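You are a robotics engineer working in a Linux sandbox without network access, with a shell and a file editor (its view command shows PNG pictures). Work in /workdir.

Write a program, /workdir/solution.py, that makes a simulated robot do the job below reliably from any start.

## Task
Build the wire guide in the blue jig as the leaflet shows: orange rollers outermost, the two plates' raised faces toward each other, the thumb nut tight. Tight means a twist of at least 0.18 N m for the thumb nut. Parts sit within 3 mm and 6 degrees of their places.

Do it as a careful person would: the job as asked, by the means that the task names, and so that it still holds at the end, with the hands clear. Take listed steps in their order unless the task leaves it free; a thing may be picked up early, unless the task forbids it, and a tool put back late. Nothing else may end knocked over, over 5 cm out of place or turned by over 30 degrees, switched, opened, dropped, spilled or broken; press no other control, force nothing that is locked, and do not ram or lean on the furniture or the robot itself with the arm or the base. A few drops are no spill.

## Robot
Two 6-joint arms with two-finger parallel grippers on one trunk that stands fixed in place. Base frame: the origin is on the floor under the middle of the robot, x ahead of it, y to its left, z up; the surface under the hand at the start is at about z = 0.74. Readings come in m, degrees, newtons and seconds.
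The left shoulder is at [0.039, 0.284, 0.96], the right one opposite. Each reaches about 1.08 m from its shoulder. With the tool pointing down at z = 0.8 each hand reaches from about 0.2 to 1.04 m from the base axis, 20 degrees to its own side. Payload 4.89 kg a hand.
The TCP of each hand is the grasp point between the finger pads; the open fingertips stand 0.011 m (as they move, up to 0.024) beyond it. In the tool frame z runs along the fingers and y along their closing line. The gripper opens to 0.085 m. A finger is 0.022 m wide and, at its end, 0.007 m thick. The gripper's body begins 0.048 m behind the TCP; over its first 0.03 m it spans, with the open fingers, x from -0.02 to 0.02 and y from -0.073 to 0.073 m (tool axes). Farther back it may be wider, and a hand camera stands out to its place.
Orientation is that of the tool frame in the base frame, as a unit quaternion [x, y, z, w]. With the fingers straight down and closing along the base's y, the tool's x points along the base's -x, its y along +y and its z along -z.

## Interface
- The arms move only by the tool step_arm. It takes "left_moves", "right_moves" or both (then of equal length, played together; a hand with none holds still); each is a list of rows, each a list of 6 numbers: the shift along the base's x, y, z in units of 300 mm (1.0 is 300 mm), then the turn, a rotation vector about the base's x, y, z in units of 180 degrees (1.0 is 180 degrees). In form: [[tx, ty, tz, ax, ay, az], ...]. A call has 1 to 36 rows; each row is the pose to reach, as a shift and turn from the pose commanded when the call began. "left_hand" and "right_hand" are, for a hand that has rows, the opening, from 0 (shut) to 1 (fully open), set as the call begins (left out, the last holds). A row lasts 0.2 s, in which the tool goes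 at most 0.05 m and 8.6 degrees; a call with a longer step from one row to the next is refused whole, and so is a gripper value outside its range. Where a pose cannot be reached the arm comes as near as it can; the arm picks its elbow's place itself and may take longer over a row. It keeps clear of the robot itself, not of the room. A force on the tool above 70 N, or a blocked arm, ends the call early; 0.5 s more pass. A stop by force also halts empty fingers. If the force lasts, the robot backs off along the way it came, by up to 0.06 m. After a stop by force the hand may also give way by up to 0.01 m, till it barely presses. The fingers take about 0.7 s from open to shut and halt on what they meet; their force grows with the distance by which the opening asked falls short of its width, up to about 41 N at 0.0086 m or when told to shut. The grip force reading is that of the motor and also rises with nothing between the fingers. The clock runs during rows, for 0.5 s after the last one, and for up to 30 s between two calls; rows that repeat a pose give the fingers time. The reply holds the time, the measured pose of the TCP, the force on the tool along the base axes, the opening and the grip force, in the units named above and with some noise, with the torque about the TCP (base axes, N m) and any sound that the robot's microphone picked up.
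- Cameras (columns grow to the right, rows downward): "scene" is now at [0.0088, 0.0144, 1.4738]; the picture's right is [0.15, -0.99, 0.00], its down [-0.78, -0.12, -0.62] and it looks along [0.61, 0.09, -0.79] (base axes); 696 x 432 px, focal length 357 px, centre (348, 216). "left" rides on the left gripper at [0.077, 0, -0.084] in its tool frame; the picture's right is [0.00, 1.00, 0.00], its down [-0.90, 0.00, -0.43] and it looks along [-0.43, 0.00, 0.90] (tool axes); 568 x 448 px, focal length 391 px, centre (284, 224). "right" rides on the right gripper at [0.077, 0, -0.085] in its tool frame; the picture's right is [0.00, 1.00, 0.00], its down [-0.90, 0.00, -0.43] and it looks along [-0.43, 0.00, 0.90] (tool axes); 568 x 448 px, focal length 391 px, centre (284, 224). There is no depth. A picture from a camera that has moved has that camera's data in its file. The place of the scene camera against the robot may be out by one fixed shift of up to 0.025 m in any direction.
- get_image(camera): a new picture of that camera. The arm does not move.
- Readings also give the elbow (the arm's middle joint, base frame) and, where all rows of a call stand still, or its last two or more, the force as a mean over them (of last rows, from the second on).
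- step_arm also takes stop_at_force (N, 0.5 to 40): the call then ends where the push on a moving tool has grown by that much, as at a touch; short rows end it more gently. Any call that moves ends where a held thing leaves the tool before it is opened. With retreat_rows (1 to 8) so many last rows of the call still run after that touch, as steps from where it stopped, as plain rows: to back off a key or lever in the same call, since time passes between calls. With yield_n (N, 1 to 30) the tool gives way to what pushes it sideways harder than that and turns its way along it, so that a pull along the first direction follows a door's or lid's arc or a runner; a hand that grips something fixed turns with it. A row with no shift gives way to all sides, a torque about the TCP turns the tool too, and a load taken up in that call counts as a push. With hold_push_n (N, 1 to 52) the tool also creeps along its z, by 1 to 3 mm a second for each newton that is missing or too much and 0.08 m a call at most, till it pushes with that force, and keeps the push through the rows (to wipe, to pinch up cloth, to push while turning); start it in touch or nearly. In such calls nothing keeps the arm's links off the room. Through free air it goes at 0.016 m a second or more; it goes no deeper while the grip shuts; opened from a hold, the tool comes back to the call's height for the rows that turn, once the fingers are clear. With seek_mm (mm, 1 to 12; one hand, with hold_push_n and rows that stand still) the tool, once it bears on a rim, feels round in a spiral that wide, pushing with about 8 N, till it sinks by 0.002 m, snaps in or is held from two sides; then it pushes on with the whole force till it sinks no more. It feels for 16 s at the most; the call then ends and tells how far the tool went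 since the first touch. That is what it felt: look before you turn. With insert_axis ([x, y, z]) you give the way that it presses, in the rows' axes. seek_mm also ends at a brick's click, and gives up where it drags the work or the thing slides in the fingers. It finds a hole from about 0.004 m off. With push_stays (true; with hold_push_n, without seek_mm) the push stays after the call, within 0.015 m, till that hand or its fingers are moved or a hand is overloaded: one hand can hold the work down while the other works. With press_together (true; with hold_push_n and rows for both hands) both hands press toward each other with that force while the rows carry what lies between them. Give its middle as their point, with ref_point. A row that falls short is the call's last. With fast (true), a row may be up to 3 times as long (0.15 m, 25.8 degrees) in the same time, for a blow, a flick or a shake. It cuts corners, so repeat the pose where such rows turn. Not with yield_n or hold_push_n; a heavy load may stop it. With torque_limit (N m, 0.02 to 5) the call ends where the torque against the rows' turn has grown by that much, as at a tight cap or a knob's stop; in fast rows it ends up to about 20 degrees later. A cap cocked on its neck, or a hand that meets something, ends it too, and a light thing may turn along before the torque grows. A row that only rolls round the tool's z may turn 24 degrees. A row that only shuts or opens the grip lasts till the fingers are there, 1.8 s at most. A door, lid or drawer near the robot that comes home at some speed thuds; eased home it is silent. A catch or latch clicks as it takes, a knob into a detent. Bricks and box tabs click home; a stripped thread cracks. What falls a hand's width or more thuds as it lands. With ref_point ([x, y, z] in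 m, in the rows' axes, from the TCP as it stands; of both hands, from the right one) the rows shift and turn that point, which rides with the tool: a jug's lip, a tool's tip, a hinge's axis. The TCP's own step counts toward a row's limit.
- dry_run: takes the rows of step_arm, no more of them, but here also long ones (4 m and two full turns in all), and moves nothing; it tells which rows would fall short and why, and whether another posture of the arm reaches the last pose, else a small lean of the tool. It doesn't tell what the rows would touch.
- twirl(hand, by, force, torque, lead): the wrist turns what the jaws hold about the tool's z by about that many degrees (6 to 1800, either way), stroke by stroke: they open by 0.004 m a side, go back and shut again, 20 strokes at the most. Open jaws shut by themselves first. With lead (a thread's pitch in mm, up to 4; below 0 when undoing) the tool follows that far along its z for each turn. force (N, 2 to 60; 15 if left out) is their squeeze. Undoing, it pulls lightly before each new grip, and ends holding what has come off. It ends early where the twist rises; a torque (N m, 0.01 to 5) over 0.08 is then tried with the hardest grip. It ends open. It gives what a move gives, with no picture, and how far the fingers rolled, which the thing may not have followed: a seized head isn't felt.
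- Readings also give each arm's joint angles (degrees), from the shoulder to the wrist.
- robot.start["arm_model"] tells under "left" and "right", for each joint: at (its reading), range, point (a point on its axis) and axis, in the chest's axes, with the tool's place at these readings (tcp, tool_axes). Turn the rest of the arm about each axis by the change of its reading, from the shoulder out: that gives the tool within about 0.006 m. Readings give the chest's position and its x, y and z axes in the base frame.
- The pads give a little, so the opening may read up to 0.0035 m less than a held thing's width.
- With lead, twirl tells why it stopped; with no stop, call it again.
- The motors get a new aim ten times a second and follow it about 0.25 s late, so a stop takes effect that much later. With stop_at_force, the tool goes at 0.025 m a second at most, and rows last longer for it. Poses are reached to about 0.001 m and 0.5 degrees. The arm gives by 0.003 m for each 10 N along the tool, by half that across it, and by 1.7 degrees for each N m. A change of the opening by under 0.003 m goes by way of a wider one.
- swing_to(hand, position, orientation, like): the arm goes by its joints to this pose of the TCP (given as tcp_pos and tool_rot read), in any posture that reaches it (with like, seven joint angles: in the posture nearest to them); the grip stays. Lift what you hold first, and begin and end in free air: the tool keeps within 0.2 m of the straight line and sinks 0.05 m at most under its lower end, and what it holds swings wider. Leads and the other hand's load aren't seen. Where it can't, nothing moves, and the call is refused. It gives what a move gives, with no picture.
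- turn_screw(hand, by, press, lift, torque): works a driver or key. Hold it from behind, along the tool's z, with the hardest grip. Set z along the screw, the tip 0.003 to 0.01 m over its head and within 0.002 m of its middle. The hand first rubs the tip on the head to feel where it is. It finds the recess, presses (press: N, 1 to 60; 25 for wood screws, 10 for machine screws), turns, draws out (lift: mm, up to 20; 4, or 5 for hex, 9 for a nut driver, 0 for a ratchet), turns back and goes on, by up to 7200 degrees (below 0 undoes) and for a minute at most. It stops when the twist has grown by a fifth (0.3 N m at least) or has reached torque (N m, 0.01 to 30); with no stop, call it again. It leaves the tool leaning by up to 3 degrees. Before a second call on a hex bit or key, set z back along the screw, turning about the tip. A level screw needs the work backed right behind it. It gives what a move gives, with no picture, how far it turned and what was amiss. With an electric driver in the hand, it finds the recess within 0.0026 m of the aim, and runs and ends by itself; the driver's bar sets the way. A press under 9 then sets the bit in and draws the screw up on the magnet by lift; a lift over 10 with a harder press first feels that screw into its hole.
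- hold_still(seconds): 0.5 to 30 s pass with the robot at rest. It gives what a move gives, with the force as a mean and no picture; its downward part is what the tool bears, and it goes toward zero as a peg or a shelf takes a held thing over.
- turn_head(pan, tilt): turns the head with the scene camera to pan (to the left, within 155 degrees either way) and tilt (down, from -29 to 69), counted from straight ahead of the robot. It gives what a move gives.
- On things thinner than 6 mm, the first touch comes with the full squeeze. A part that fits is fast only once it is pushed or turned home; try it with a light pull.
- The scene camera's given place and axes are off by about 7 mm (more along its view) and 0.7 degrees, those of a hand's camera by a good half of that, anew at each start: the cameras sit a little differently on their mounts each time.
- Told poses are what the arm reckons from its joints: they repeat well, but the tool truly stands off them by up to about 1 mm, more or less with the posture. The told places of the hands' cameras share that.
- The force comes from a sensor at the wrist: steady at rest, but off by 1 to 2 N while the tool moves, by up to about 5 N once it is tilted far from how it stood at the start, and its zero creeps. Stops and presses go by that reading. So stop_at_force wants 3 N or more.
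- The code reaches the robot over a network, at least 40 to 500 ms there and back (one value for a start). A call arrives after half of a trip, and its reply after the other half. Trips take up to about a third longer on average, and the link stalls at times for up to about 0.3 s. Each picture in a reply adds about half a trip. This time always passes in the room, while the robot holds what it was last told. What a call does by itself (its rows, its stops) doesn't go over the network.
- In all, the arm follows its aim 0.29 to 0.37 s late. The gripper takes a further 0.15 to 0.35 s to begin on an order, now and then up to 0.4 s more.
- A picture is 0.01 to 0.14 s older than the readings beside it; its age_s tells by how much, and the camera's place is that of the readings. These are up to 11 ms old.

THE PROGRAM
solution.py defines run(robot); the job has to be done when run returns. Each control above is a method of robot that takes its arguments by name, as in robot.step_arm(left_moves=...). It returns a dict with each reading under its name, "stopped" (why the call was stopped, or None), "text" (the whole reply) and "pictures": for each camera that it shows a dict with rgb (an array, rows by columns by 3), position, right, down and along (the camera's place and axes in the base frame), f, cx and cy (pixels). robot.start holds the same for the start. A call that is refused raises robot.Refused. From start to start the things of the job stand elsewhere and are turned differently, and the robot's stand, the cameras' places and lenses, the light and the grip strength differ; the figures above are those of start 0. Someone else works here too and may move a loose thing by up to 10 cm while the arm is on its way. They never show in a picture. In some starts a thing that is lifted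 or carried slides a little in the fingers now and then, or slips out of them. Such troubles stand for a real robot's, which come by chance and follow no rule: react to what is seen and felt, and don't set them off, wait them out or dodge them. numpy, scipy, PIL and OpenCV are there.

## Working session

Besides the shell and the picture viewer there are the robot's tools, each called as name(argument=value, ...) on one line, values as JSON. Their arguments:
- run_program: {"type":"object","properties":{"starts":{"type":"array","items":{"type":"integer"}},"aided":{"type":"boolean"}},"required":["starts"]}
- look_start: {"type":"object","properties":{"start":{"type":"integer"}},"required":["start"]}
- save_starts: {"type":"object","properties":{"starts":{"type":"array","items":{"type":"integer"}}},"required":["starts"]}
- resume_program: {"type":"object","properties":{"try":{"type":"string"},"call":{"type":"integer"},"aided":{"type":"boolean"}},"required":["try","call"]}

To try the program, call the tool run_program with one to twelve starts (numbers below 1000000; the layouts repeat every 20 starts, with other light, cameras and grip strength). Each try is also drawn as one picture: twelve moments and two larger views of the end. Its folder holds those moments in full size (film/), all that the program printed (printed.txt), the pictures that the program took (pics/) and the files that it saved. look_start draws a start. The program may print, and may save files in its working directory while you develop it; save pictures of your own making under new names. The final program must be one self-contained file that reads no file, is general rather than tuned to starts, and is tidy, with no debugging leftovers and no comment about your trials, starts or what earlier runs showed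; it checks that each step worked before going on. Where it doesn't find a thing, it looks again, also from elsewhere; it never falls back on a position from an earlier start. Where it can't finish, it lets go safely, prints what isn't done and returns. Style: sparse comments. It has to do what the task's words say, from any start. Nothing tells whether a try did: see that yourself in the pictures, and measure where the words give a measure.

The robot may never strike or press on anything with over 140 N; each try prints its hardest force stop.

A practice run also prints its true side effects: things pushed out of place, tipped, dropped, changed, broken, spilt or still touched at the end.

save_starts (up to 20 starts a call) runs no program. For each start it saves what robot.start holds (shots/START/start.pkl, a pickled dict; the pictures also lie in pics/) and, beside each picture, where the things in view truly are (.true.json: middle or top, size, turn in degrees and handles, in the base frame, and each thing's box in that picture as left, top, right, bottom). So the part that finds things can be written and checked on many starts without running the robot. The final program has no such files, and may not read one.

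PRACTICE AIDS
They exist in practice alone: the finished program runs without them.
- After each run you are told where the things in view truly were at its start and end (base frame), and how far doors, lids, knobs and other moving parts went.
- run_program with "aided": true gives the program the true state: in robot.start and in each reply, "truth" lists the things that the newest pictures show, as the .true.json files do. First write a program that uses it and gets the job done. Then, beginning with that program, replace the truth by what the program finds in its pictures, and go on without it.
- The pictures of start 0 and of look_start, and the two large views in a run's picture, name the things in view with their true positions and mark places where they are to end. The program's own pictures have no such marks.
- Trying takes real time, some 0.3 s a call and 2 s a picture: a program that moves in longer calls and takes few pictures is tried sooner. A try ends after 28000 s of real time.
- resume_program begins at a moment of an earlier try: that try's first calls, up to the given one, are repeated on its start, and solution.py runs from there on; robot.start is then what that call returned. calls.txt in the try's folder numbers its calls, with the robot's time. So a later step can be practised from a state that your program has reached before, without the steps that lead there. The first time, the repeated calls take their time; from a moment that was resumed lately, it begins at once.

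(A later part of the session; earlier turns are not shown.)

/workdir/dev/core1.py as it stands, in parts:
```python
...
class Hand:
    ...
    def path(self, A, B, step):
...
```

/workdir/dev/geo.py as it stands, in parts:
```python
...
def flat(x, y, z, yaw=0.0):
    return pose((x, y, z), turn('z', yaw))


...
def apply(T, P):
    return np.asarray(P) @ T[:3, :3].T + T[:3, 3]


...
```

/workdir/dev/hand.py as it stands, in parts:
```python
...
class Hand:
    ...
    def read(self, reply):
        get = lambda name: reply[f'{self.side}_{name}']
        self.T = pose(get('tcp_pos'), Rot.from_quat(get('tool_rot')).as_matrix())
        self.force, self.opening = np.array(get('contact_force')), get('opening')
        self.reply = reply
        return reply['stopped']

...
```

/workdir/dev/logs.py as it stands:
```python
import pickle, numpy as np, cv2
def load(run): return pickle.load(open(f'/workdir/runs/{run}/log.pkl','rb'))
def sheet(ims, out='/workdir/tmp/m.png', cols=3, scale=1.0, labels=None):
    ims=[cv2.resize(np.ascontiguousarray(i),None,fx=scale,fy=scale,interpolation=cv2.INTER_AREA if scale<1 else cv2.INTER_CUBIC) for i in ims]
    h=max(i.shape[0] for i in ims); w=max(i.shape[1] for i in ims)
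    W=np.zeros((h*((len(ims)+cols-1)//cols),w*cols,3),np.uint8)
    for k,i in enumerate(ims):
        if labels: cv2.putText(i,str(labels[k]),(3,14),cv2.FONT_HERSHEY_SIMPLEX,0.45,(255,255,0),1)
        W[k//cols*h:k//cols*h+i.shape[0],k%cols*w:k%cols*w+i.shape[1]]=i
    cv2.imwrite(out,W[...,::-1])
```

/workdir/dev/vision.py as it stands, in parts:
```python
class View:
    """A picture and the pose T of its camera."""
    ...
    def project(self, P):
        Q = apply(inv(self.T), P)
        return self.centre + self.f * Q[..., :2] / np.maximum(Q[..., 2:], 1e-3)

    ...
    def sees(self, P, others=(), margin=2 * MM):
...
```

View /workdir/tmp/m.png

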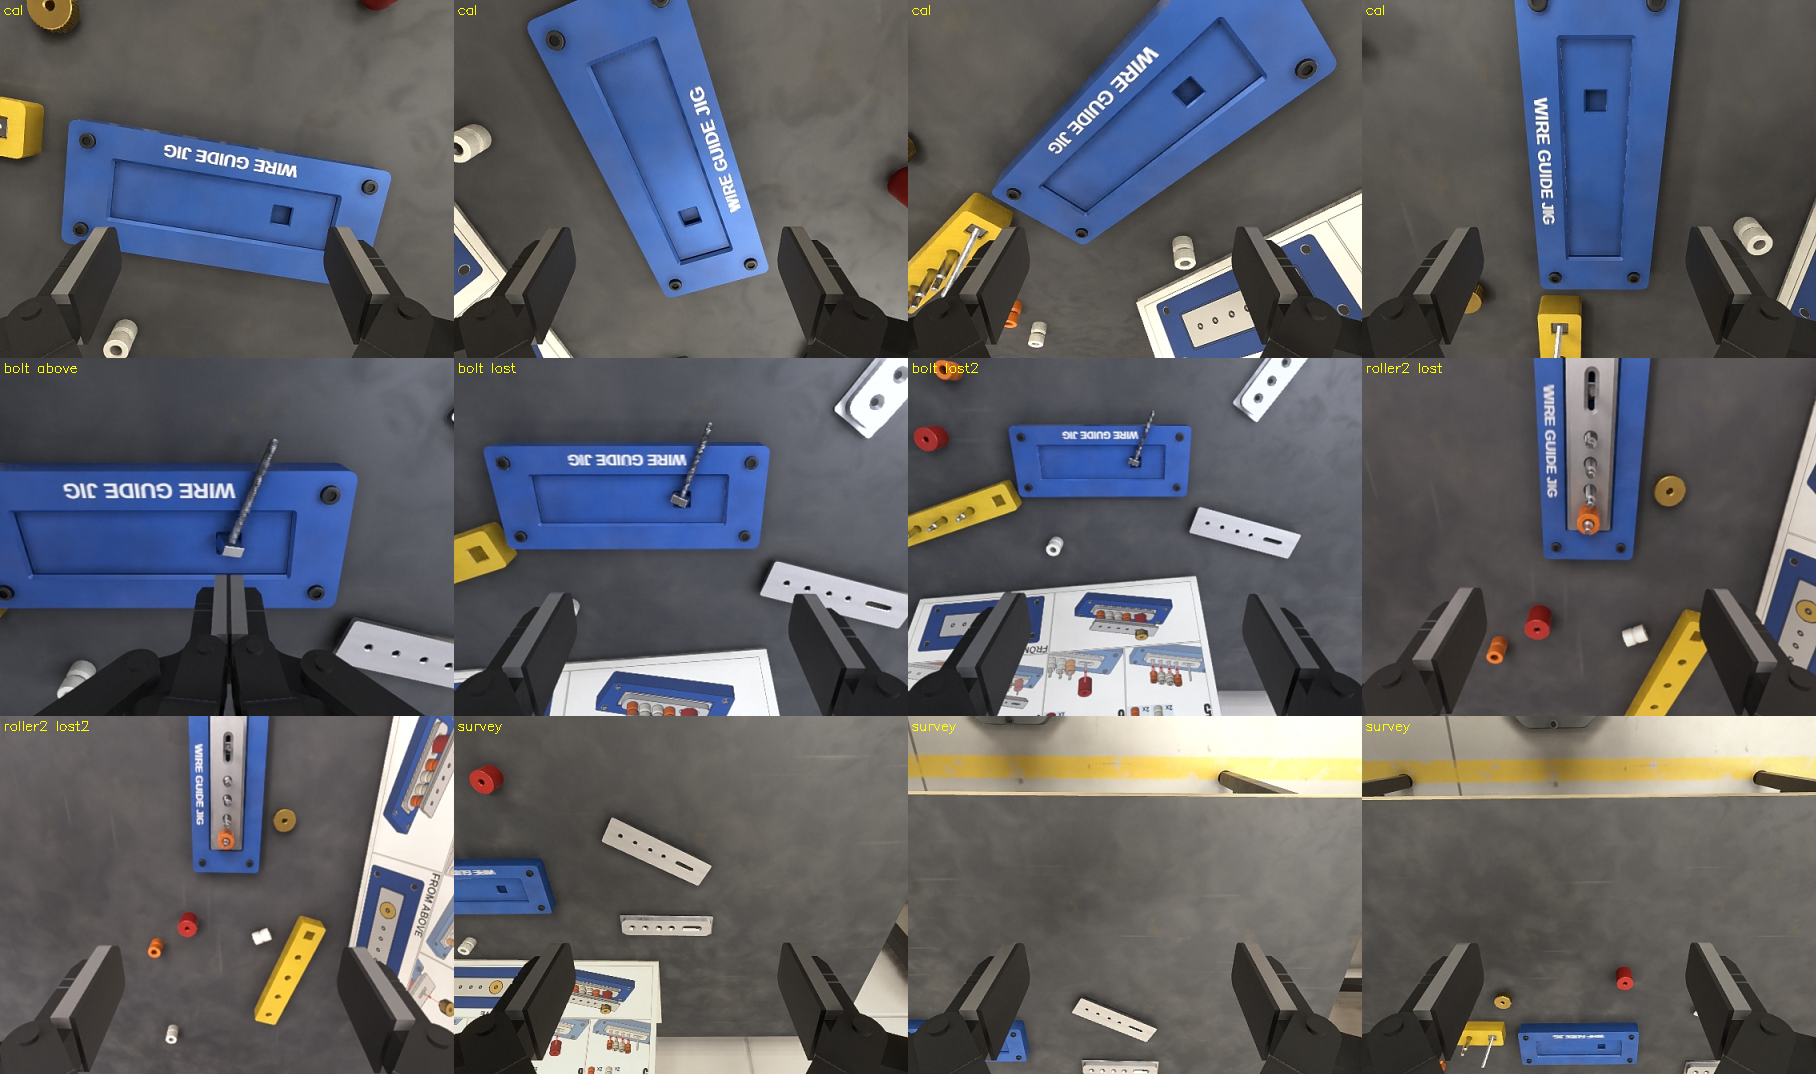

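```bash
cd /workdir; cat > dev/mk.py <<'E'
import sys
parts = ['geo', 'models', 'vision', 'hand'] + sys.argv[1:]
E
cat > tmp/t2.py <<'E'
import sys; sys.path.insert(0,'dev')
from logs import *
for f in ('geo','models','vision','hand'): exec(open(f'dev/{f}.py').read())
import glob, collections
runs=sorted(p.split('/')[1] for p in glob.glob('runs/00[789]_*/log.pkl'))
D={}
S=collections.defaultdict(list)
for r in runs:
    L=load(r)
    if len(L)<20: continue
    D[r]=[l for l in L if l['tag'] in('survey','cal') or l['tag'].endswith('find')]
    for l in D[r]:
        if l['tag']!='survey': continue
        v=View(l['pic'],l['tool']@L[20]['mount'] if '17' not in r else l['tool']@l['mount']); v.tool,v.opening=l['tool'],l['opening']
        im=v.soft; lum=im.mean(2)
        top=im[:280].reshape(-1,3); lv=np.percentile(top.mean(1),30)
        tab=np.median(top[np.abs(top.mean(1)/lv-1.1)<0.25],axis=0)
        N=im/tab
        hsv=cv2.cvtColor(N.astype(np.float32),cv2.COLOR_RGB2HSV)
        S['tablelevel'].append([tab.mean(),tab[0]/tab[1],tab[2]/tab[1]])
        for t in l['truth']:
            n=t['name']; c=np.array(t['centre']); 
            if n in('leaflet','axle pin','square head bolt'): continue
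            T=flat(*c,t['yaw']); h=t['size'][2]/2
            loc={'rail plate':[(x,y,h) for x in(-.06,0,.06) for y in(-.011,.011)],'axle stand':[(x,y,h) for x in(-.06,-.02,.02,.06) for y in(-.012,.012)]}.get(n) or [(0.0068*np.cos(a),0.0068*np.sin(a),h) for a in np.arange(6)]
            P=apply(T,loc)
            if not v.sees(P,margin=0.004).all(): continue
            u=np.round(v.project(P)).astype(int)
            x=np.median(hsv[u[:,1],u[:,0]] - np.where(hsv[u[:,1],u[:,0],:1]>300,[360,0,0],0),axis=0)
            S[n].append(x)
pickle.dump(D,open('tmp/survey.pkl','wb'))
for n,x in S.items(): print(n,len(x)); print(np.percentile(x,[0,5,50,95,100],axis=0).T.round(2))
E
python3 tmp/t2.py
```

```text
tablelevel 96
[[ 59.92  68.77  84.83 104.84 133.07]
 [  0.93   0.95   1.     1.06   1.06]
 [  0.93   0.95   1.03   1.08   1.16]]
rail plate 48
[[-1.410e+01  1.899e+01  3.170e+01  5.632e+01  2.557e+02]
 [ 1.000e-02  2.000e-02  5.000e-02  1.000e-01  1.200e-01]
 [ 1.550e+00  1.800e+00  2.210e+00  2.590e+00  2.940e+00]]
orange roller 82
[[ 6.39 21.06 24.47 29.07 34.32]
 [ 0.04  0.51  0.72  0.78  0.78]
 [ 0.78  1.4   2.68  3.14  3.44]]
white roller 78
[[5.9000e+00 3.2110e+01 5.5530e+01 1.7639e+02 2.1083e+02]
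 [1.0000e-02 3.0000e-02 6.0000e-02 1.4000e-01 1.6000e-01]
 [7.9000e-01 1.9800e+00 2.8200e+00 3.2600e+00 3.5600e+00]]
spacer 40
[[  1.72   2.39   2.69   3.27 109.04]
 [  0.18   0.65   0.69   0.73   0.73]
 [  0.98   1.97   2.2    2.42   2.48]]
thumb nut 42
[[2.057e+01 3.775e+01 4.102e+01 4.226e+01 4.522e+01]
 [2.000e-02 5.300e-01 6.000e-01 6.400e-01 6.500e-01]
 [8.800e-01 1.360e+00 2.060e+00 2.660e+00 3.000e+00]]
axle stand 28
[[45.2  45.37 46.2  47.77 55.71]
 [ 0.65  0.67  0.72  0.76  0.76]
 [ 2.27  2.38  2.68  2.91  2.92]]
```

```bash
cd /workdir && ls dev && cat dev/geo.py dev/models.py
```

```text
base.py
core1.py
dims.py
exp1.py
exp2.py
exp3.py
geo.py
hand.py
logs.py
mk.py
models.py
mont.py
rect.py
view.py
vision.py
import numpy as np
import cv2
from scipy.spatial.transform import Rotation as Rot

MM = 0.001


def pose(xyz=(0, 0, 0), rot=None):
    T = np.eye(4)
    T[:3, 3] = xyz
    if rot is not None:
        T[:3, :3] = rot
    return T


def turn(axis, degrees):
    return Rot.from_euler(axis, degrees, degrees=True).as_matrix()


def flat(x, y, z, yaw=0.0):
    return pose((x, y, z), turn('z', yaw))


def twist(v):
    """Pose from a shift in mm and a rotation vector in degrees."""
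    return pose(np.asarray(v[:3]) * MM, Rot.from_rotvec(np.radians(v[3:])).as_matrix())


def apply(T, P):
    return np.asarray(P) @ T[:3, :3].T + T[:3, 3]


def inv(T):
    return pose(-T[:3, :3].T @ T[:3, 3], T[:3, :3].T)


def yaw_of(T):
    return np.degrees(np.arctan2(T[1, 0], T[0, 0]))


def wrap(degrees):
    return (degrees + 180) % 360 - 180


class Shape:
    """A rectangle (half sides `core`) grown by a radius that varies with z; all in mm."""

    def __init__(self, profile, at=(0, 0), core=(0, 0), cut=False, rims=None):
        self.z, self.r = np.array(profile, float).T * MM
        self.at, self.core, self.cut = np.array(at) * MM, np.array(core) * MM, cut
        self.rims = range(len(profile)) if rims is None else rims

    def holds(self, P, margin):
        d = np.maximum(np.abs(P[..., :2] - self.at) - self.core, 0)
        z = P[..., 2]
        return ((np.hypot(d[..., 0], d[..., 1]) < np.interp(z, self.z, self.r) + margin)
                & (z > self.z[0] - margin) & (z < self.z[-1] + margin))

    def rim(self, k):
        """Points, tangents and outward normals round the k-th level."""
        r, P, N = self.r[k], [], []
        count = int(np.clip(self.r[k] / (0.6 * MM), 2, 10)) if not self.core.any() else 3
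        for q, (sx, sy) in enumerate([(1, 1), (-1, 1), (-1, -1), (1, -1)]):
            a = (q + (np.arange(count) + 0.5) / count) * np.pi / 2
            n = np.c_[np.cos(a), np.sin(a)]
            corner = self.core * (sx, sy)
            P.append(corner + r * n)
            N.append(n)
            side = self.core * (-sy, sx) - corner
            steps = int(round(np.abs(side).sum() / (2.5 * MM)))
            if steps:
                out = np.array([np.cos((q + 1) * np.pi / 2), np.sin((q + 1) * np.pi / 2)])
                P.append(corner + r * out + side * ((np.arange(steps) + 0.5) / steps)[:, None])
                N.append(np.tile(out, (steps, 1)))
        P, N = np.vstack(P) + self.at, np.vstack(N)
        return np.c_[P, np.full(len(P), self.z[k])], np.c_[-N[:, 1], N[:, 0], np.zeros(len(N))]

    def flanks(self, eye):
        """The outline of the round walls as seen from eye."""
        P = [np.zeros((0, 3))]
        d = eye[:2] - self.at
        for k in range(len(self.z) - 1):
            r, steps = self.r[k], int((self.z[k + 1] - self.z[k]) / (1.2 * MM))
            if self.cut or self.core.any() or r != self.r[k + 1] or steps < 2 or np.hypot(*d) < 1.5 * r:
                continue
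            z = np.linspace(self.z[k], self.z[k + 1], steps + 2)[1:-1]
            for sign in (-1, 1):
                a = np.arctan2(d[1], d[0]) + sign * np.arccos(r / np.hypot(*d))
                P.append(np.c_[np.tile(self.at + r * np.array([np.cos(a), np.sin(a)]), (steps, 1)), z])
        P = np.vstack(P)
        return P, np.tile([0.0, 0.0, 1.0], (len(P), 1))


class Model:
    def __init__(self, *shapes):
        self.shapes = shapes
        rims = [s.rim(k) for s in shapes for k in s.rims]
        self.points = np.vstack([r[0] for r in rims] + [np.zeros((0, 3))])
        self.tangents = np.vstack([r[1] for r in rims] + [np.zeros((0, 3))])

    def holds(self, P, margin=-0.1 * MM):
        inside = np.zeros(P.shape[:-1], bool)
        for s in self.shapes:
            if s.cut:
                inside &= ~s.holds(P, -margin)
            else:
                inside |= s.holds(P, margin)
        return inside

    def edges(self, eye):
        sides = [s.flanks(eye) for s in self.shapes]
        return np.vstack([self.points] + [s[0] for s in sides]), np.vstack([self.tangents] + [s[1] for s in sides])


RAY = np.r_[np.arange(0.3, 4, 0.4), np.arange(4, 30, 1.0), np.arange(30, 90, 2.0)] * MM


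def hidden(P, eye, model, T, margin=-0.1 * MM):
    d = eye - P
    d /= np.linalg.norm(d, axis=1, keepdims=True)
    return model.holds(apply(inv(T), P[:, None] + d[:, None] * RAY[:, None]), margin).any(axis=1)


TABLE = 0.74
HOLES = (-8, 12, 34, 55)
BOLT_AT = -40.4

JIG = Model(Shape([(0, 6), (20, 6)], core=(99, 36)),
            Shape([(16, 0.3), (18, 0.3), (20, 2.3)], core=(74.1, 19.1), cut=True, rims=[2]),
            *[Shape([(20, 4.85), (22.5, 4.85)], at=(x, y)) for x in (-91.9, 91.9) for y in (-30, 30)])
PLATE = Model(Shape([(0, 2), (4, 2)], core=(72, 17)),
              Shape([(4, 9.4), (12, 9.4)], core=(61.6, 6.2)),
              Shape([(0.0, 3.1), (0.4, 2.75), (9, 2.75), (12, 5.55)], at=(BOLT_AT, 0), core=(10.6, 0), cut=True, rims=[1, 2, 3]),
              *[Shape([(0, 3), (0.4, 2.6), (9.1, 2.6), (12, 5.4)], at=(x, 0), cut=True, rims=[1, 2, 3]) for x in HOLES])
STAND = Model(Shape([(0, 4.4), (20, 4.4)], core=(93.6, 13.6)),
              Shape([(12, 0.3), (19, 0.3), (20, 1.4)], at=(-80, 0), core=(6, 6), cut=True, rims=[2]),
              *[Shape([(4, 4.3), (19, 4.3), (20, 5.35)], at=(x, 0), cut=True, rims=[2]) for x in (-40, 0, 40, 80)])
BOLT = Model(Shape([(0, 0.3), (5, 0.3)], core=(5.7, 5.7)), Shape([(5, 2.45), (62, 2.45), (63, 1.6)], rims=[1]))
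PIN = Model(Shape([(0, 1.8), (0.7, 2.4), (9.4, 2.4), (11, 3.95), (39, 3.95), (40.6, 2.4), (49.3, 2.4), (50, 1.8)], rims=[1, 3, 4, 5, 6]))
ROLLER = Model(Shape([(0, 8.5), (0.5, 9), (9.5, 9), (12, 7.4), (14.5, 9), (23.5, 9), (24, 8.5)], rims=[1, 2, 4, 5]),
               Shape([(0, 4.9), (0.9, 4.2), (23.1, 4.2), (24, 4.9)], cut=True))
SPACER = Model(Shape([(0, 12.4), (0.5, 12.9), (25.5, 12.9), (26, 12.4)], rims=[1, 2]),
               Shape([(0, 4), (1.3, 2.8), (24.7, 2.8), (26, 4)], cut=True))
NUT = Model(Shape([(0, 6), (5, 6)], rims=[]), Shape([(5, 13.2), (15.5, 13.2), (16, 12.5)], rims=[0, 2]),
            Shape([(0, 2.3), (15, 2.3), (16, 3.2)], cut=True, rims=[2]))
```

```bash
cd /workdir && cat dev/vision.py dev/hand.py
```

```text
class View:
    """A picture and the pose T of its camera."""

    def __init__(self, picture, T):
        self.rgb = np.ascontiguousarray(picture['rgb'])
        self.soft = cv2.GaussianBlur(self.rgb.astype(np.float32), (0, 0), 0.7)
        self.T, self.f = T, picture['f']
        self.centre = np.array([picture['cx'], picture['cy']]) - 0.5
        self.tool, self.opening = None, 0.0

    @property
    def eye(self):
        return self.T[:3, 3]

    def project(self, P):
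        Q = apply(inv(self.T), P)
        return self.centre + self.f * Q[..., :2] / np.maximum(Q[..., 2:], 1e-3)

    def on_plane(self, uv, z):
        d = np.concatenate([(np.asarray(uv, float) - self.centre) / self.f, np.ones(np.shape(uv)[:-1] + (1,))], -1)
        d = d @ self.T[:3, :3].T
        return self.eye + d * (z - self.eye[2]) / np.minimum(d[..., 2:], -1e-3)

    def framed(self, uv, border=4):
        return np.all((uv > border) & (uv < np.array(self.rgb.shape[1::-1]) - 1 - border), axis=-1)

    def sample(self, image, uv):
        uv = uv.astype(np.float32)
        return cv2.remap(image, uv[..., 0], uv[..., 1], cv2.INTER_LINEAR, borderMode=cv2.BORDER_REPLICATE)

    def sees(self, P, others=(), margin=2 * MM):
        ok = self.framed(self.project(P))
        if self.tool is not None:
            far = np.linalg.norm(P - self.eye, axis=1, keepdims=True)
            near = self.eye + (P - self.eye) * np.minimum(1, 0.145 / far)
            ok &= ~hidden(near, self.eye, finger_model(self.opening), self.tool, margin)
        for model, T in others:
            ok &= ~hidden(P, self.eye, model, T)
        return ok

    def visible_edges(self, model, T, others=(), margin=2 * MM):
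        P, tangents = model.edges(apply(inv(T), self.eye))
        ok = self.sees(apply(T, P), [(model, T), *others], margin)
        return P[ok], tangents[ok]

    def find_edges(self, P, tangents, reach):
        """For each model point: the picture's normal, the nearest strong edge along it and its strength."""
        uv = self.project(P)
        t = self.project(P + 1e-4 * tangents) - uv
        t /= np.linalg.norm(t, axis=1, keepdims=True) + 1e-9
        n = np.c_[-t[:, 1], t[:, 0]]
        s = np.arange(-reach - 1, reach + 1.01, 0.5)
        line = uv[:, None] + n[:, None] * s[:, None]
        profile = sum(self.sample(self.soft, line + k * t[:, None]) for k in (-1, 0, 1)) / 3
        g = np.linalg.norm(profile[:, 2:] - profile[:, :-2], axis=2)
        left, mid, right, s = g[:, :-2], g[:, 1:-1], g[:, 2:], s[2:-2]
        rank = np.where((mid >= left) & (mid > right), np.sqrt(mid) * np.exp(-0.5 * (s / (0.8 * reach)) ** 2), 0)
        i, k = np.arange(len(P)), rank.argmax(axis=1)
        a, b, c = left[i, k], mid[i, k], right[i, k]
        shift = s[k] + 0.25 * np.clip((c - a) / np.maximum(2 * b - a - c, 1e-6), -1, 1)
        return n, uv + n * shift[:, None], np.where(rank[i, k] > 0, b, 0)


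def solve(views, model, place, spread, reaches, others=(), margin=2 * MM):
    """Finds x so that the model at place(x, view) lies on the edges. Returns x and the share of edges met."""
    spread = np.asarray(spread, float)
    x, free, share = np.zeros(len(spread)), np.flatnonzero(spread), 0.0
    for reach in reaches:
        H, b, met = np.diag(1 / spread[free] ** 2), x[free] / spread[free] ** 2, []
        for view in views:
            T = place(x, view)
            P, tangents = view.visible_edges(model, T, others, margin)
            if len(P) < 8:
                continue
            n, target, strength = view.find_edges(apply(T, P), tangents @ T[:3, :3].T, reach)
            miss = lambda at: ((view.project(apply(place(at, view), P)) - target) * n).sum(axis=1)
            r = miss(x)
            J = np.array([(miss(x + 0.01 * np.eye(len(x))[k]) - r) / 0.01 for k in free]).reshape(len(free), len(r))
            w = np.clip((strength - 4) / 16, 0, 1) / (1 + (r / (0.35 * reach)) ** 2)
            H, b = H + (J * w) @ J.T, b + (J * w) @ r
            met.append((np.abs(r) < 1) & (strength > 6))
        if not met:
            return x, 0.0
        x[free] -= np.linalg.solve(H, b)
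        share = float(np.concatenate(met).mean())
    return x, share


def fit(views, model, T, spread, reaches=(5, 4, 3, 2, 2, 1.5), frame=None, **more):
    """Refines the pose T; spread tells how far it may shift (mm) and turn (degrees) in `frame`."""
    frame = pose(T[:3, 3]) if frame is None else frame
    local = inv(frame) @ T
    x, share = solve(views, model, lambda x, view: frame @ twist(x) @ local, spread, reaches, **more)
    return frame @ twist(x) @ local, share


DOWN = pose(rot=turn('y', 180))


def hand_pose(xyz, yaw, lean=0.0):
    """Fingers down, the camera looking toward yaw; lean tips the fingers that way too."""
    return pose(xyz, turn('z', yaw) @ turn('y', -lean)) @ DOWN


def hand_yaw(T):
    return np.degrees(np.arctan2(-T[0, 1], T[1, 1]))


def raised(T, dz):
    return pose((0, 0, dz)) @ T


def camera_pose(picture):
    u, _, vt = np.linalg.svd(np.c_[picture['right'], picture['down'], picture['along']])
    return pose(picture['position'], u @ vt)


def tip_reach(opening):
    return float(np.interp(opening, [0, 0.021, 0.042, 0.064, 0.085], [24, 24, 22.2, 17.8, 11])) * MM


def finger_boxes(opening):
    """Boxes (x0, x1, y0, y1, z0, z1) round the fingers, in mm in the tool frame."""
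    half, tip = opening / MM / 2, tip_reach(opening) / MM
    parts = [(11, half, half + 7.5, tip - 38, tip), (7, half + 7, half + 13, tip - 40, tip - 11),
             (19, half + 2, half + 20, -70, tip - 37), (14, half + 20, max(half + 36, 52), -70, tip - 41)]
    return [(-x, x, *sorted((s * y0, s * y1)), z0, z1) for x, y0, y1, z0, z1 in parts for s in (-1, 1)]


def finger_model(opening):
    return Model(*[Shape([(z0, 0.01), (z1, 0.01)], at=(0, (y0 + y1) / 2), core=(x, (y1 - y0) / 2), rims=[])
                   for _, x, y0, y1, z0, z1 in finger_boxes(opening)])


def hand_points(opening):
    """Points on the gripper, its camera and the wrist."""
    boxes = finger_boxes(opening) + [(-20, 20, -70, 70, -78, -48), (-42, 42, -50, 50, -170, -78),
                                     (40, 105, -25, 25, -115, -62), (-55, 55, -55, 55, -300, -170)]
    points = []
    for box in boxes:
        step = 4 if box[5] > 0 else 7 if box[5] > -60 else 20
        axes = [np.linspace(a, b, int(np.ceil((b - a) / step)) + 1) for a, b in zip(box[::2], box[1::2])]
        P = np.stack(np.meshgrid(*axes), -1).reshape(-1, 3)
        points.append(P[((P == P.min(axis=0)) | (P == P.max(axis=0))).any(axis=1)])
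    return np.vstack(points) * MM


def between(A, B, step):
    """Poses from A to B; the yaw takes the way that never passes 180 degrees."""
    ya, yb = hand_yaw(A), hand_yaw(B)
    Ra = turn('z', -ya) @ A[:3, :3]
    tip = Rot.from_matrix(turn('z', -yb) @ B[:3, :3] @ Ra.T).as_rotvec()
    count = int(max(1, np.ceil(np.linalg.norm(B[:3, 3] - A[:3, 3]) / step),
                    np.ceil(np.hypot(yb - ya, np.degrees(np.linalg.norm(tip))) / 8)))
    return [pose(A[:3, 3] + s * (B[:3, 3] - A[:3, 3]), turn('z', ya + s * (yb - ya)) @ Rot.from_rotvec(s * tip).as_matrix() @ Ra)
            for s in np.arange(1, count + 1) / count]


class Hand:
    def __init__(self, robot, side):
        self.robot, self.side = robot, side
        self.read(robot.start)
        self.mount = inv(self.T) @ camera_pose(robot.start['pictures'][side])

    def read(self, reply):
        get = lambda name: reply[f'{self.side}_{name}']
        self.T = pose(get('tcp_pos'), Rot.from_quat(get('tool_rot')).as_matrix())
        self.force, self.opening = np.array(get('contact_force')), get('opening')
        self.reply = reply
        return reply['stopped']

    def rows(self, poses):
        turns = [Rot.from_matrix(T[:3, :3] @ self.T[:3, :3].T).as_rotvec() / np.pi for T in poses]
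        shifts = [(T[:3, 3] - self.T[:3, 3]) / 0.3 for T in poses]
        return {f'{self.side}_moves': np.c_[shifts, turns].tolist()}

    def play(self, poses, opening=None, **options):
        if opening is not None:
            options[f'{self.side}_hand'] = float(np.clip(opening / 0.085, 0, 1))
        return self.read(self.robot.step_arm(**self.rows(poses), **options))

    def move(self, *goals, step=0.045, opening=None, rest=0, **options):
        poses, at = [], self.T
        for goal in goals:
            poses += between(at, goal, step)
            at = goal
        poses += [at] * rest
        size = 36 if np.ptp([hand_yaw(T) for T in [self.T] + poses]) < 160 else 20
        for k in range(0, len(poses), size):
            stopped = self.play(poses[k:k + size], opening, **options)
            if stopped:
                return stopped
            opening = None
        return None

    def grip(self, opening):
        return self.play([self.T] * 3, opening)

    def look(self):
        view = View(self.robot.get_image(camera=self.side)['pictures'][self.side], self.T @ self.mount)
        view.tool, view.opening = self.T, self.opening
        return view
```

```bash
cd /workdir && cat dev/exp3.py dev/logs.py; ls runs
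```

```text
import pickle, time
from scipy.spatial import ConvexHull
LOG = []
LEAFLET = Model(Shape([(0, 0.01), (1, 0.01)], core=(210, 96.5)), Shape([(264, 0.01), (265, 0.01)], at=(0, 93), core=(210, 3)))
MODELS = {'square head bolt': BOLT, 'rail plate': PLATE, 'axle pin': PIN, 'orange roller': ROLLER, 'white roller': ROLLER,
          'spacer': SPACER, 'thumb nut': NUT, 'axle stand': STAND, 'jig': JIG, 'leaflet': LEAFLET}
HEIGHT = {'square head bolt': 63, 'rail plate': 12, 'axle pin': 50, 'orange roller': 24, 'white roller': 24, 'spacer': 26, 'thumb nut': 16, 'axle stand': 20, 'leaflet': 265}
GRIP = {'square head bolt': (4.9, 38), 'axle pin': (7.9, 24), 'orange roller': (18, 5), 'white roller': (18, 5), 'spacer': (25.8, 5), 'thumb nut': (26.4, 4), 'rail plate': (31.2, 5.5)}
FLIP = pose(rot=turn('x', 180))

class Thing:
    def __init__(self, kind, T):
        self.kind, self.T, self.model = kind, T, MODELS[kind]
    def faces(self):
        P = apply(self.T, self.model.points)
        return ConvexHull(np.vstack([P, np.c_[P[:, :2], np.full(len(P), TABLE - 0.01)]])).equations

def gaps(poses, points, things):
    out = np.full(len(poses), 1.0)
    for t in things:
        eq = t.faces()
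        P = apply(t.T, t.model.points); lo, hi = P.min(axis=0) - 0.02, P.max(axis=0) + 0.02
        for k, T in enumerate(poses):
            Q = apply(T, points)
            Q = Q[np.all((Q[:, :2] > lo[:2]) & (Q < hi)[:, :2], axis=1) & (Q[:, 2] < hi[2])]
            if len(Q):
                out[k] = min(out[k], (Q @ eq[:, :3].T + eq[:, 3]).max(axis=1).min())
    return np.minimum(out, 0.02)

def rep(h, tag):
    if h.reply['stopped'] and 'changed by as much' in h.reply['stopped']: h.reply = dict(h.reply, stopped='TOUCH')
    r = h.reply; s = h.side
    print(f"{r['t']:.1f} {tag}: pos {np.round(h.T[:3,3]*1000,1)} yaw {hand_yaw(h.T):.1f} F {r[s+'_contact_force']} op {h.opening*1000:.1f} stop {r['stopped']}", [l for l in r['text'].split('\n') if not any(l.startswith(k) for k in ('t:', 'left', 'right', 'chest', 'head', 'stopped'))])

class Lost(Exception): pass

def run(robot):
    try:
        main(robot)
    finally:
        pickle.dump(LOG, open('log.pkl', 'wb'))
        print('\n' * 3000)

def main(robot):
    L, R = Hand(robot, 'left'), Hand(robot, 'right')
    state = dict(truth=[])
    def look(tag, h=L, **kw):
        r = robot.get_image(camera=h.side); pic = r['pictures'][h.side]
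        view = View(pic, h.T @ h.mount); view.tool, view.opening = h.T, h.opening
        LOG.append(dict(tag=tag, pic=pic, tool=h.T, opening=h.opening, mount=h.mount, truth=r.get('truth'), side=h.side, **kw))
        state['truth'] = r.get('truth')
        return view
    def from_truth(t):
        h = HEIGHT[t['name']] * MM / 2
        tilt = t['tilt']
        T = flat(*t['centre'], t['yaw']) @ (FLIP if tilt > 135 else np.eye(4)) @ pose((0, 0, -h))
        th = Thing(t['name'], T); th.tilt = tilt
        return th
    def update():
        for t in state['truth']:
            if t['name'] not in HEIGHT: print('unknown', t); continue
            n = from_truth(t)
            same = [o for o in things if o.kind == n.kind]
            d = [np.linalg.norm(o.T[:3, 3] - n.T[:3, 3]) for o in same]
            if d and min(d) < 0.004: continue
            full = {'axle pin': 4, 'rail plate': 2, 'orange roller': 2, 'white roller': 2}.get(n.kind, 1)
            if len(same) >= full:
                seen = [from_truth(u).T[:3, 3] for u in state['truth'] if u['name'] == n.kind]
                gone = [o for o in same if min(np.linalg.norm(o.T[:3, 3] - s) for s in seen) >= 0.004]
                if not gone: continue
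                o = min(gone, key=lambda o: np.linalg.norm(o.T[:3, 3] - n.T[:3, 3]))
                print('   MOVED', n.kind, o.T[:3, 3].round(3), '->', t['centre'], t['tilt'], t['yaw'])
                o.T, o.tilt = n.T, n.tilt
            else:
                things.append(n)
    def travel(h, goal, held=None, opening=None, but=None, **kw):
        pts = hand_points(max(h.opening, opening or 0))
        if held is not None: pts = np.vstack([pts, apply(held, but.model.points)])
        low = lambda T: T[2, 3] - apply(T, pts)[:, 2].min()
        z = max(h.T[2, 3], goal[2, 3], TABLE + 0.04 + max(low(h.T), low(goal)))
        obst = [t for t in things if t is not but]
        for k in range(30):
            A, B = raised(h.T, z - h.T[2, 3]), raised(goal, z - goal[2, 3])
            if gaps(between(A, B, 0.015), pts, obst).min() > 0.012: break
            z += 0.012
        way = [T for T, E in ((A, h.T), (B, goal)) if T[2, 3] - E[2, 3] > 0.001]
        return h.move(*way, goal, opening=opening, **kw)
    def reach(h, T):
        base = np.array([0.06, 0.42 if h.side == 'left' else -0.42])
        w = T[:3, 3] - 0.242 * T[:3, 2]
        return np.linalg.norm(w[:2] - base) < 0.905
    things = []
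    R.move(raised(R.T, max(0, 1.05 - R.T[2, 3])), hand_pose((0.35, -0.52, 1.05), 0)); rep(R, 'park')
    L.move(raised(L.T, 1.05 - L.T[2, 3]))
    state['truth'] = robot.start['truth']; update()
    for x, y, lean in [(0.6, 0.38, 10), (0.35, 0.38, 0), (0.35, 0.1, 0), (0.35, -0.18, 0), (0.6, -0.18, 10), (0.6, 0.1, 10)]:
        L.move(hand_pose((x, y, 1.05), 0, lean), rest=1); rep(L, 'survey')
        v = look('survey'); update()
    rgb = v.soft
    blue = ((rgb[..., 2] - rgb[..., 0]) > 0.35 * rgb[..., 2]) & (rgb[..., 2] > 50)
    n, lab, st, cen = cv2.connectedComponentsWithStats(blue.astype(np.uint8))
    leaf = ([t for t in things if t.kind == 'leaflet'] + [Thing('leaflet', flat(0.99, 0, 0))])[0]
    best = None
    for k in range(1, n):
        P = v.on_plane(np.argwhere(lab == k)[:, ::-1], TABLE + 0.015)[:, :2]
        if P[:, 0].mean() < leaf.T[0, 3] - 0.1 and (best is None or len(P) > len(best)): best = P
    c, sz, a = cv2.minAreaRect((best * 1000).astype(np.float32))
    a = a if sz[0] > sz[1] else a + 90
    jig = flat(c[0] * MM, c[1] * MM, TABLE, wrap(2 * (a + 90)) / 2 - 90); print('jig', c, sz, yaw_of(jig))
    J = Thing('jig', jig); things.append(J)
    views = []
    for yaw, lean in [(10, -15), (70, 0), (-45, 15), (-90, 0)]:
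        travel(L, hand_pose((*jig[:2, 3], 0.85), yaw, lean), rest=1)
        views.append(look('cal'))
    def place(x, v):
        return v.T @ inv(v.tool @ L.mount @ twist(x[:6])) @ jig @ twist(x[6:])
    x, share = solve(views, JIG, place, [5, 5, 5, 1, 1, 1, 5, 5, 1, 0, 0, 2], (20, 16, 14, 12, 10, 8, 6, 4, 3, 2, 2, 1.5))
    L.mount = L.mount @ twist(x[:6]); jig = jig @ twist(x[6:]); J.T = jig
    print(x.round(2), share, jig[:3, 3], yaw_of(jig))
    Z, jy = jig[2, 3], yaw_of(jig)
    built = []

    def grasp(h, t):
        width, tip = GRIP[t.kind]
        if t.T[2, 2] < 0: width, tip = 38, -9
        width *= MM
        if t.kind == 'rail plate': yaws = [wrap(yaw_of(t.T) + k) for k in (0, 180)]
        elif t.kind == 'square head bolt': yaws = [wrap(yaw_of(t.T) + k) for k in (0, 90, 180, 270)]
        else: yaws = list(range(-150, 130, 5))
        yaws = [y for y in yaws if -155 < y < 128]
        obst = [o for o in things if o is not t]
        for lean in ((0, 10, 18, 26) if t.kind in ('axle pin', 'square head bolt') else (0,)):
            for extra in (0.014, 0.008):
                Gs = [hand_pose(t.T[:3, 3] + (0, 0, tip * MM + tip_reach(width)), y, lean) for y in yaws]
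                Gs = [G for G in Gs if reach(h, G)]
                if not Gs: continue
                g = gaps(Gs, hand_points(width + extra), obst)
                score = np.minimum(g, 0.007) / MM - np.array([abs(hand_yaw(G) - (-45 if h is L else 45)) for G in Gs]) / 100
                k = score.argmax()
                if g[k] > 0.002:
                    print('   grasp', t.kind, round(hand_yaw(Gs[k])), lean, extra, 'gap', round(g[k] * 1000, 1))
                    return Gs[k], width, width + extra
        return None

    def pick(h, t, name):
        for attempt in range(4):
            plan = grasp(h, t)
            if plan is None: return None
            G, width, opening = plan
            before = t.T
            top = apply(t.T, t.model.points)[:, 2].max()
            up = top + 0.012 + tip_reach(opening) - G[2, 3]
            stand = [o for o in things if o.kind == 'axle stand'][0]
            on_stand = t.kind in ('axle pin', 'square head bolt')
            travel(h, raised(G, up + (0.02 if on_stand else 0.01)), opening=opening, rest=1)
            v = look(name + ' find', h, T=t.T); update()
            if t.T is not before: continue
            if h is R: T2 = t.T
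            elif on_stand:
                S, share = fit([v], STAND, pose((0, 0, Z - stand.T[2, 3])) @ stand.T, [3, 3, 0.5, 0, 0, 2])
                x = apply(inv(S), t.T[:3, 3])[0]
                T2 = S @ flat(round(x / 0.04) * 0.04, 0, 0.004 if t.kind == 'axle pin' else 0.012)
                print('   stand', share, S[:3, 3].round(4), yaw_of(S))
            else:
                T2, share = fit([v], t.model, raised(t.T, Z - TABLE), [5, 5, 0.3, 0, 0, 3 * (t.kind == 'rail plate')])
                print('   found', np.round((T2[:3, 3] - t.T[:3, 3]) * 1000, 2), round(yaw_of(T2) - yaw_of(t.T), 2), share)
            G = T2 @ inv(t.T) @ G; t.T = T2
            h.move(raised(G, up), opening=opening, step=0.01, rest=1)
            stop = h.move(G, step=0.004, stop_at_force=6); rep(h, name + ' down')
            if stop:
                h.move(raised(G, up)); continue
            h.grip(0); rep(h, name + ' grip')
            if abs(h.opening - width) > 0.003:
                h.grip(opening); h.move(raised(G, up)); continue
            held = inv(h.T) @ t.T; held[1, 3] = 0
            stop = h.move(raised(h.T, 0.03), step=0.008); rep(h, name + ' lifted')
            look(name + ' lifted', h, held=held); show(h, t, held)
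            if stop or h.opening < width - 0.003: raise Lost
            return held, width
        raise RuntimeError('pick')

    def show(h, t, held):
        c = apply(h.T @ held, (0, 0, HEIGHT[t.kind] * MM / 2))
        c2 = min([u for u in state['truth'] if u['name'] == t.kind] or [None], key=lambda u: u and np.linalg.norm(np.array(u['centre']) - c))
        if c2: 
            d = (np.array(c2['centre']) - c) @ h.T[:3, :3] * 1000
            print('   in hand', d.round(1), 'tilt', c2['tilt'], 'SLID' if np.abs(d).max() > 1.6 else '')

    def put(name, kind, goal, entry, down=False):
        for attempt in range(3):
            ts = [t for t in things if t.kind == kind and t not in built and (t.tilt > 160 if down else t.tilt < 20 or (t.tilt > 160 and kind not in ('rail plate', 'thumb nut', 'square head bolt')))]
            if not ts: print('NONE LEFT', name); return False
            t = min(ts, key=lambda t: -t.T[1, 3])
            if t.tilt > 160 and not down: t.T = t.T @ pose((0, 0, HEIGHT[kind] * MM)) @ FLIP
            h = L
            try:
                got = pick(L, t, name)
                if got is None:
                    print('   relay'); h = R
                    travel(L, hand_pose((0.5, 0.45, 0.9), -20))
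                    held, width = pick(R, t, name + ' relay')
                    spots = [hand_pose((x, y, Z + held[2, 3]), 45) for x in (0.55, 0.5, 0.45, 0.4) for y in (-0.1, -0.05, -0.15, 0, -0.2)]
                    P = spots[int(gaps(spots, np.vstack([hand_points(0.085), hand_points(0.03)]), [o for o in things if o is not t]).argmax())]
                    stop = travel(R, raised(P, 0.006), held, but=t); rep(R, 'relay above')
                    if stop: raise Lost
                    R.move(raised(P, -0.004), step=0.002, stop_at_force=5); rep(R, 'relay down'); t.T = flat(*(R.T @ held)[:2, 3], TABLE)
                    R.grip(width + 0.014); travel(R, hand_pose((0.35, -0.52, 1.05), 0))
                    h = L
                    got = pick(L, t, name)
                held, width = got
                if kind == 'rail plate': P = goal @ inv(held)
                else:
                    Ps = [goal @ flat(0, 0, 0, a) @ inv(held) for a in np.arange(0, 360, 90 if 'bolt' in kind else 0.5)]
                    P = min(Ps, key=lambda P: abs(hand_yaw(P) - (0 if 'bolt' in kind else jy)))
                stop = travel(L, raised(P, entry + 0.008), held, but=t, rest=1); rep(L, name + ' above')
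                look(name + ' above', held=held, goal=goal); show(L, t, held)
                if stop or L.opening < width - 0.003: raise Lost
            except Lost:
                print('LOST', name); rep(h, 'lost')
                h.move(raised(h.T, 0.08), opening=0.085); look(name + ' lost', h); update()
                h.move(raised(h.T, 1.05 - h.T[2, 3])); look(name + ' lost2', h); update()
                if h is R: travel(R, hand_pose((0.35, -0.52, 1.05), 0))
                continue
            L.move(raised(P, entry + 0.002), step=0.003)
            if kind == 'thumb nut':
                L.move(raised(P, -0.006), step=0.002, stop_at_force=5); rep(L, 'nut on'); print('   short by', round((L.T[2, 3] - P[2, 3]) * 1000, 2))
                look('nut on', held=held); show(L, t, held)
                for k in range(0):
                    L.read(robot.twirl(hand='left', by=1800 if k else 360, force=15, torque=0.25, lead=0.8)); rep(L, 'twirl'); print(L.reply['text'])
                    look('nut twirl'); print([u for u in state['truth'] if 'nut' in u['name']])
                    if L.reply['stopped']: break
                L.grip(0.045); L.move(raised(L.T, 0.05)); look('nut done', goal=goal)
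                return True
            stop = L.move(raised(P, -0.007), step=0.003, stop_at_force=12); rep(L, name + ' in')
            print('   short by', round((L.T[2, 3] - P[2, 3]) * 1000, 2), 'side', np.round((L.T[:2, 3] - P[:2, 3]) * 1000, 2))
            if L.T[2, 3] - P[2, 3] > 0.0015:
                look(name + ' jam', held=held); show(L, t, held)
                L.play([L.T] * 2, hold_push_n=12, seek_mm=3); rep(L, name + ' seek')
                print('   short by', round((L.T[2, 3] - P[2, 3]) * 1000, 2), 'side', np.round((L.T[:2, 3] - P[:2, 3]) * 1000, 2))

            L.grip(width + 0.008)
            L.move(raised(L.T, 0.045), step=0.01, rest=1, opening=None); look(name + ' done', goal=goal)
            t.T = goal; built.append(t); update()
            return True
        return False

    at = lambda x, z: jig @ flat(x * MM, 0, z * MM)
    put('bolt', 'square head bolt', at(BOLT_AT, 11), 0.005)
    put('plate1', 'rail plate', at(0, 16), 0.058)
    for k in (3, 2, 1, 0): put(f'pin{k}', 'axle pin', at(HOLES[k], 16), 0.012)
    for k in (3, 2, 1, 0): put(f'roller{k}', 'orange roller' if k in (0, 3) else 'white roller', at(HOLES[k], 28), 0.038)
    put('spacer', 'spacer', at(BOLT_AT, 28), 0.046)
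    put('plate2', 'rail plate', at(0, 66) @ FLIP, 0.020, down=True)
    put('nut', 'thumb nut', at(BOLT_AT, 74), 0.0)
import pickle, numpy as np, cv2
def load(run): return pickle.load(open(f'/workdir/runs/{run}/log.pkl','rb'))
def sheet(ims, out='/workdir/tmp/m.png', cols=3, scale=1.0, labels=None):
    ims=[cv2.resize(np.ascontiguousarray(i),None,fx=scale,fy=scale,interpolation=cv2.INTER_AREA if scale<1 else cv2.INTER_CUBIC) for i in ims]
    h=max(i.shape[0] for i in ims); w=max(i.shape[1] for i in ims)
    W=np.zeros((h*((len(ims)+cols-1)//cols),w*cols,3),np.uint8)
    for k,i in enumerate(ims):
        if labels: cv2.putText(i,str(labels[k]),(3,14),cv2.FONT_HERSHEY_SIMPLEX,0.45,(255,255,0),1)
        W[k//cols*h:k//cols*h+i.shape[0],k%cols*w:k%cols*w+i.shape[1]]=i
    cv2.imwrite(out,W[...,::-1])
002_start0
003_start0
004_start0
005_start0
006_start1
007_start1
008_start2
008_start3
008_start4
008_start5
009_start10
009_start11
009_start12
009_start13
009_start14
009_start15
009_start17
009_start4
009_start6
009_start7
009_start8
009_start9
```

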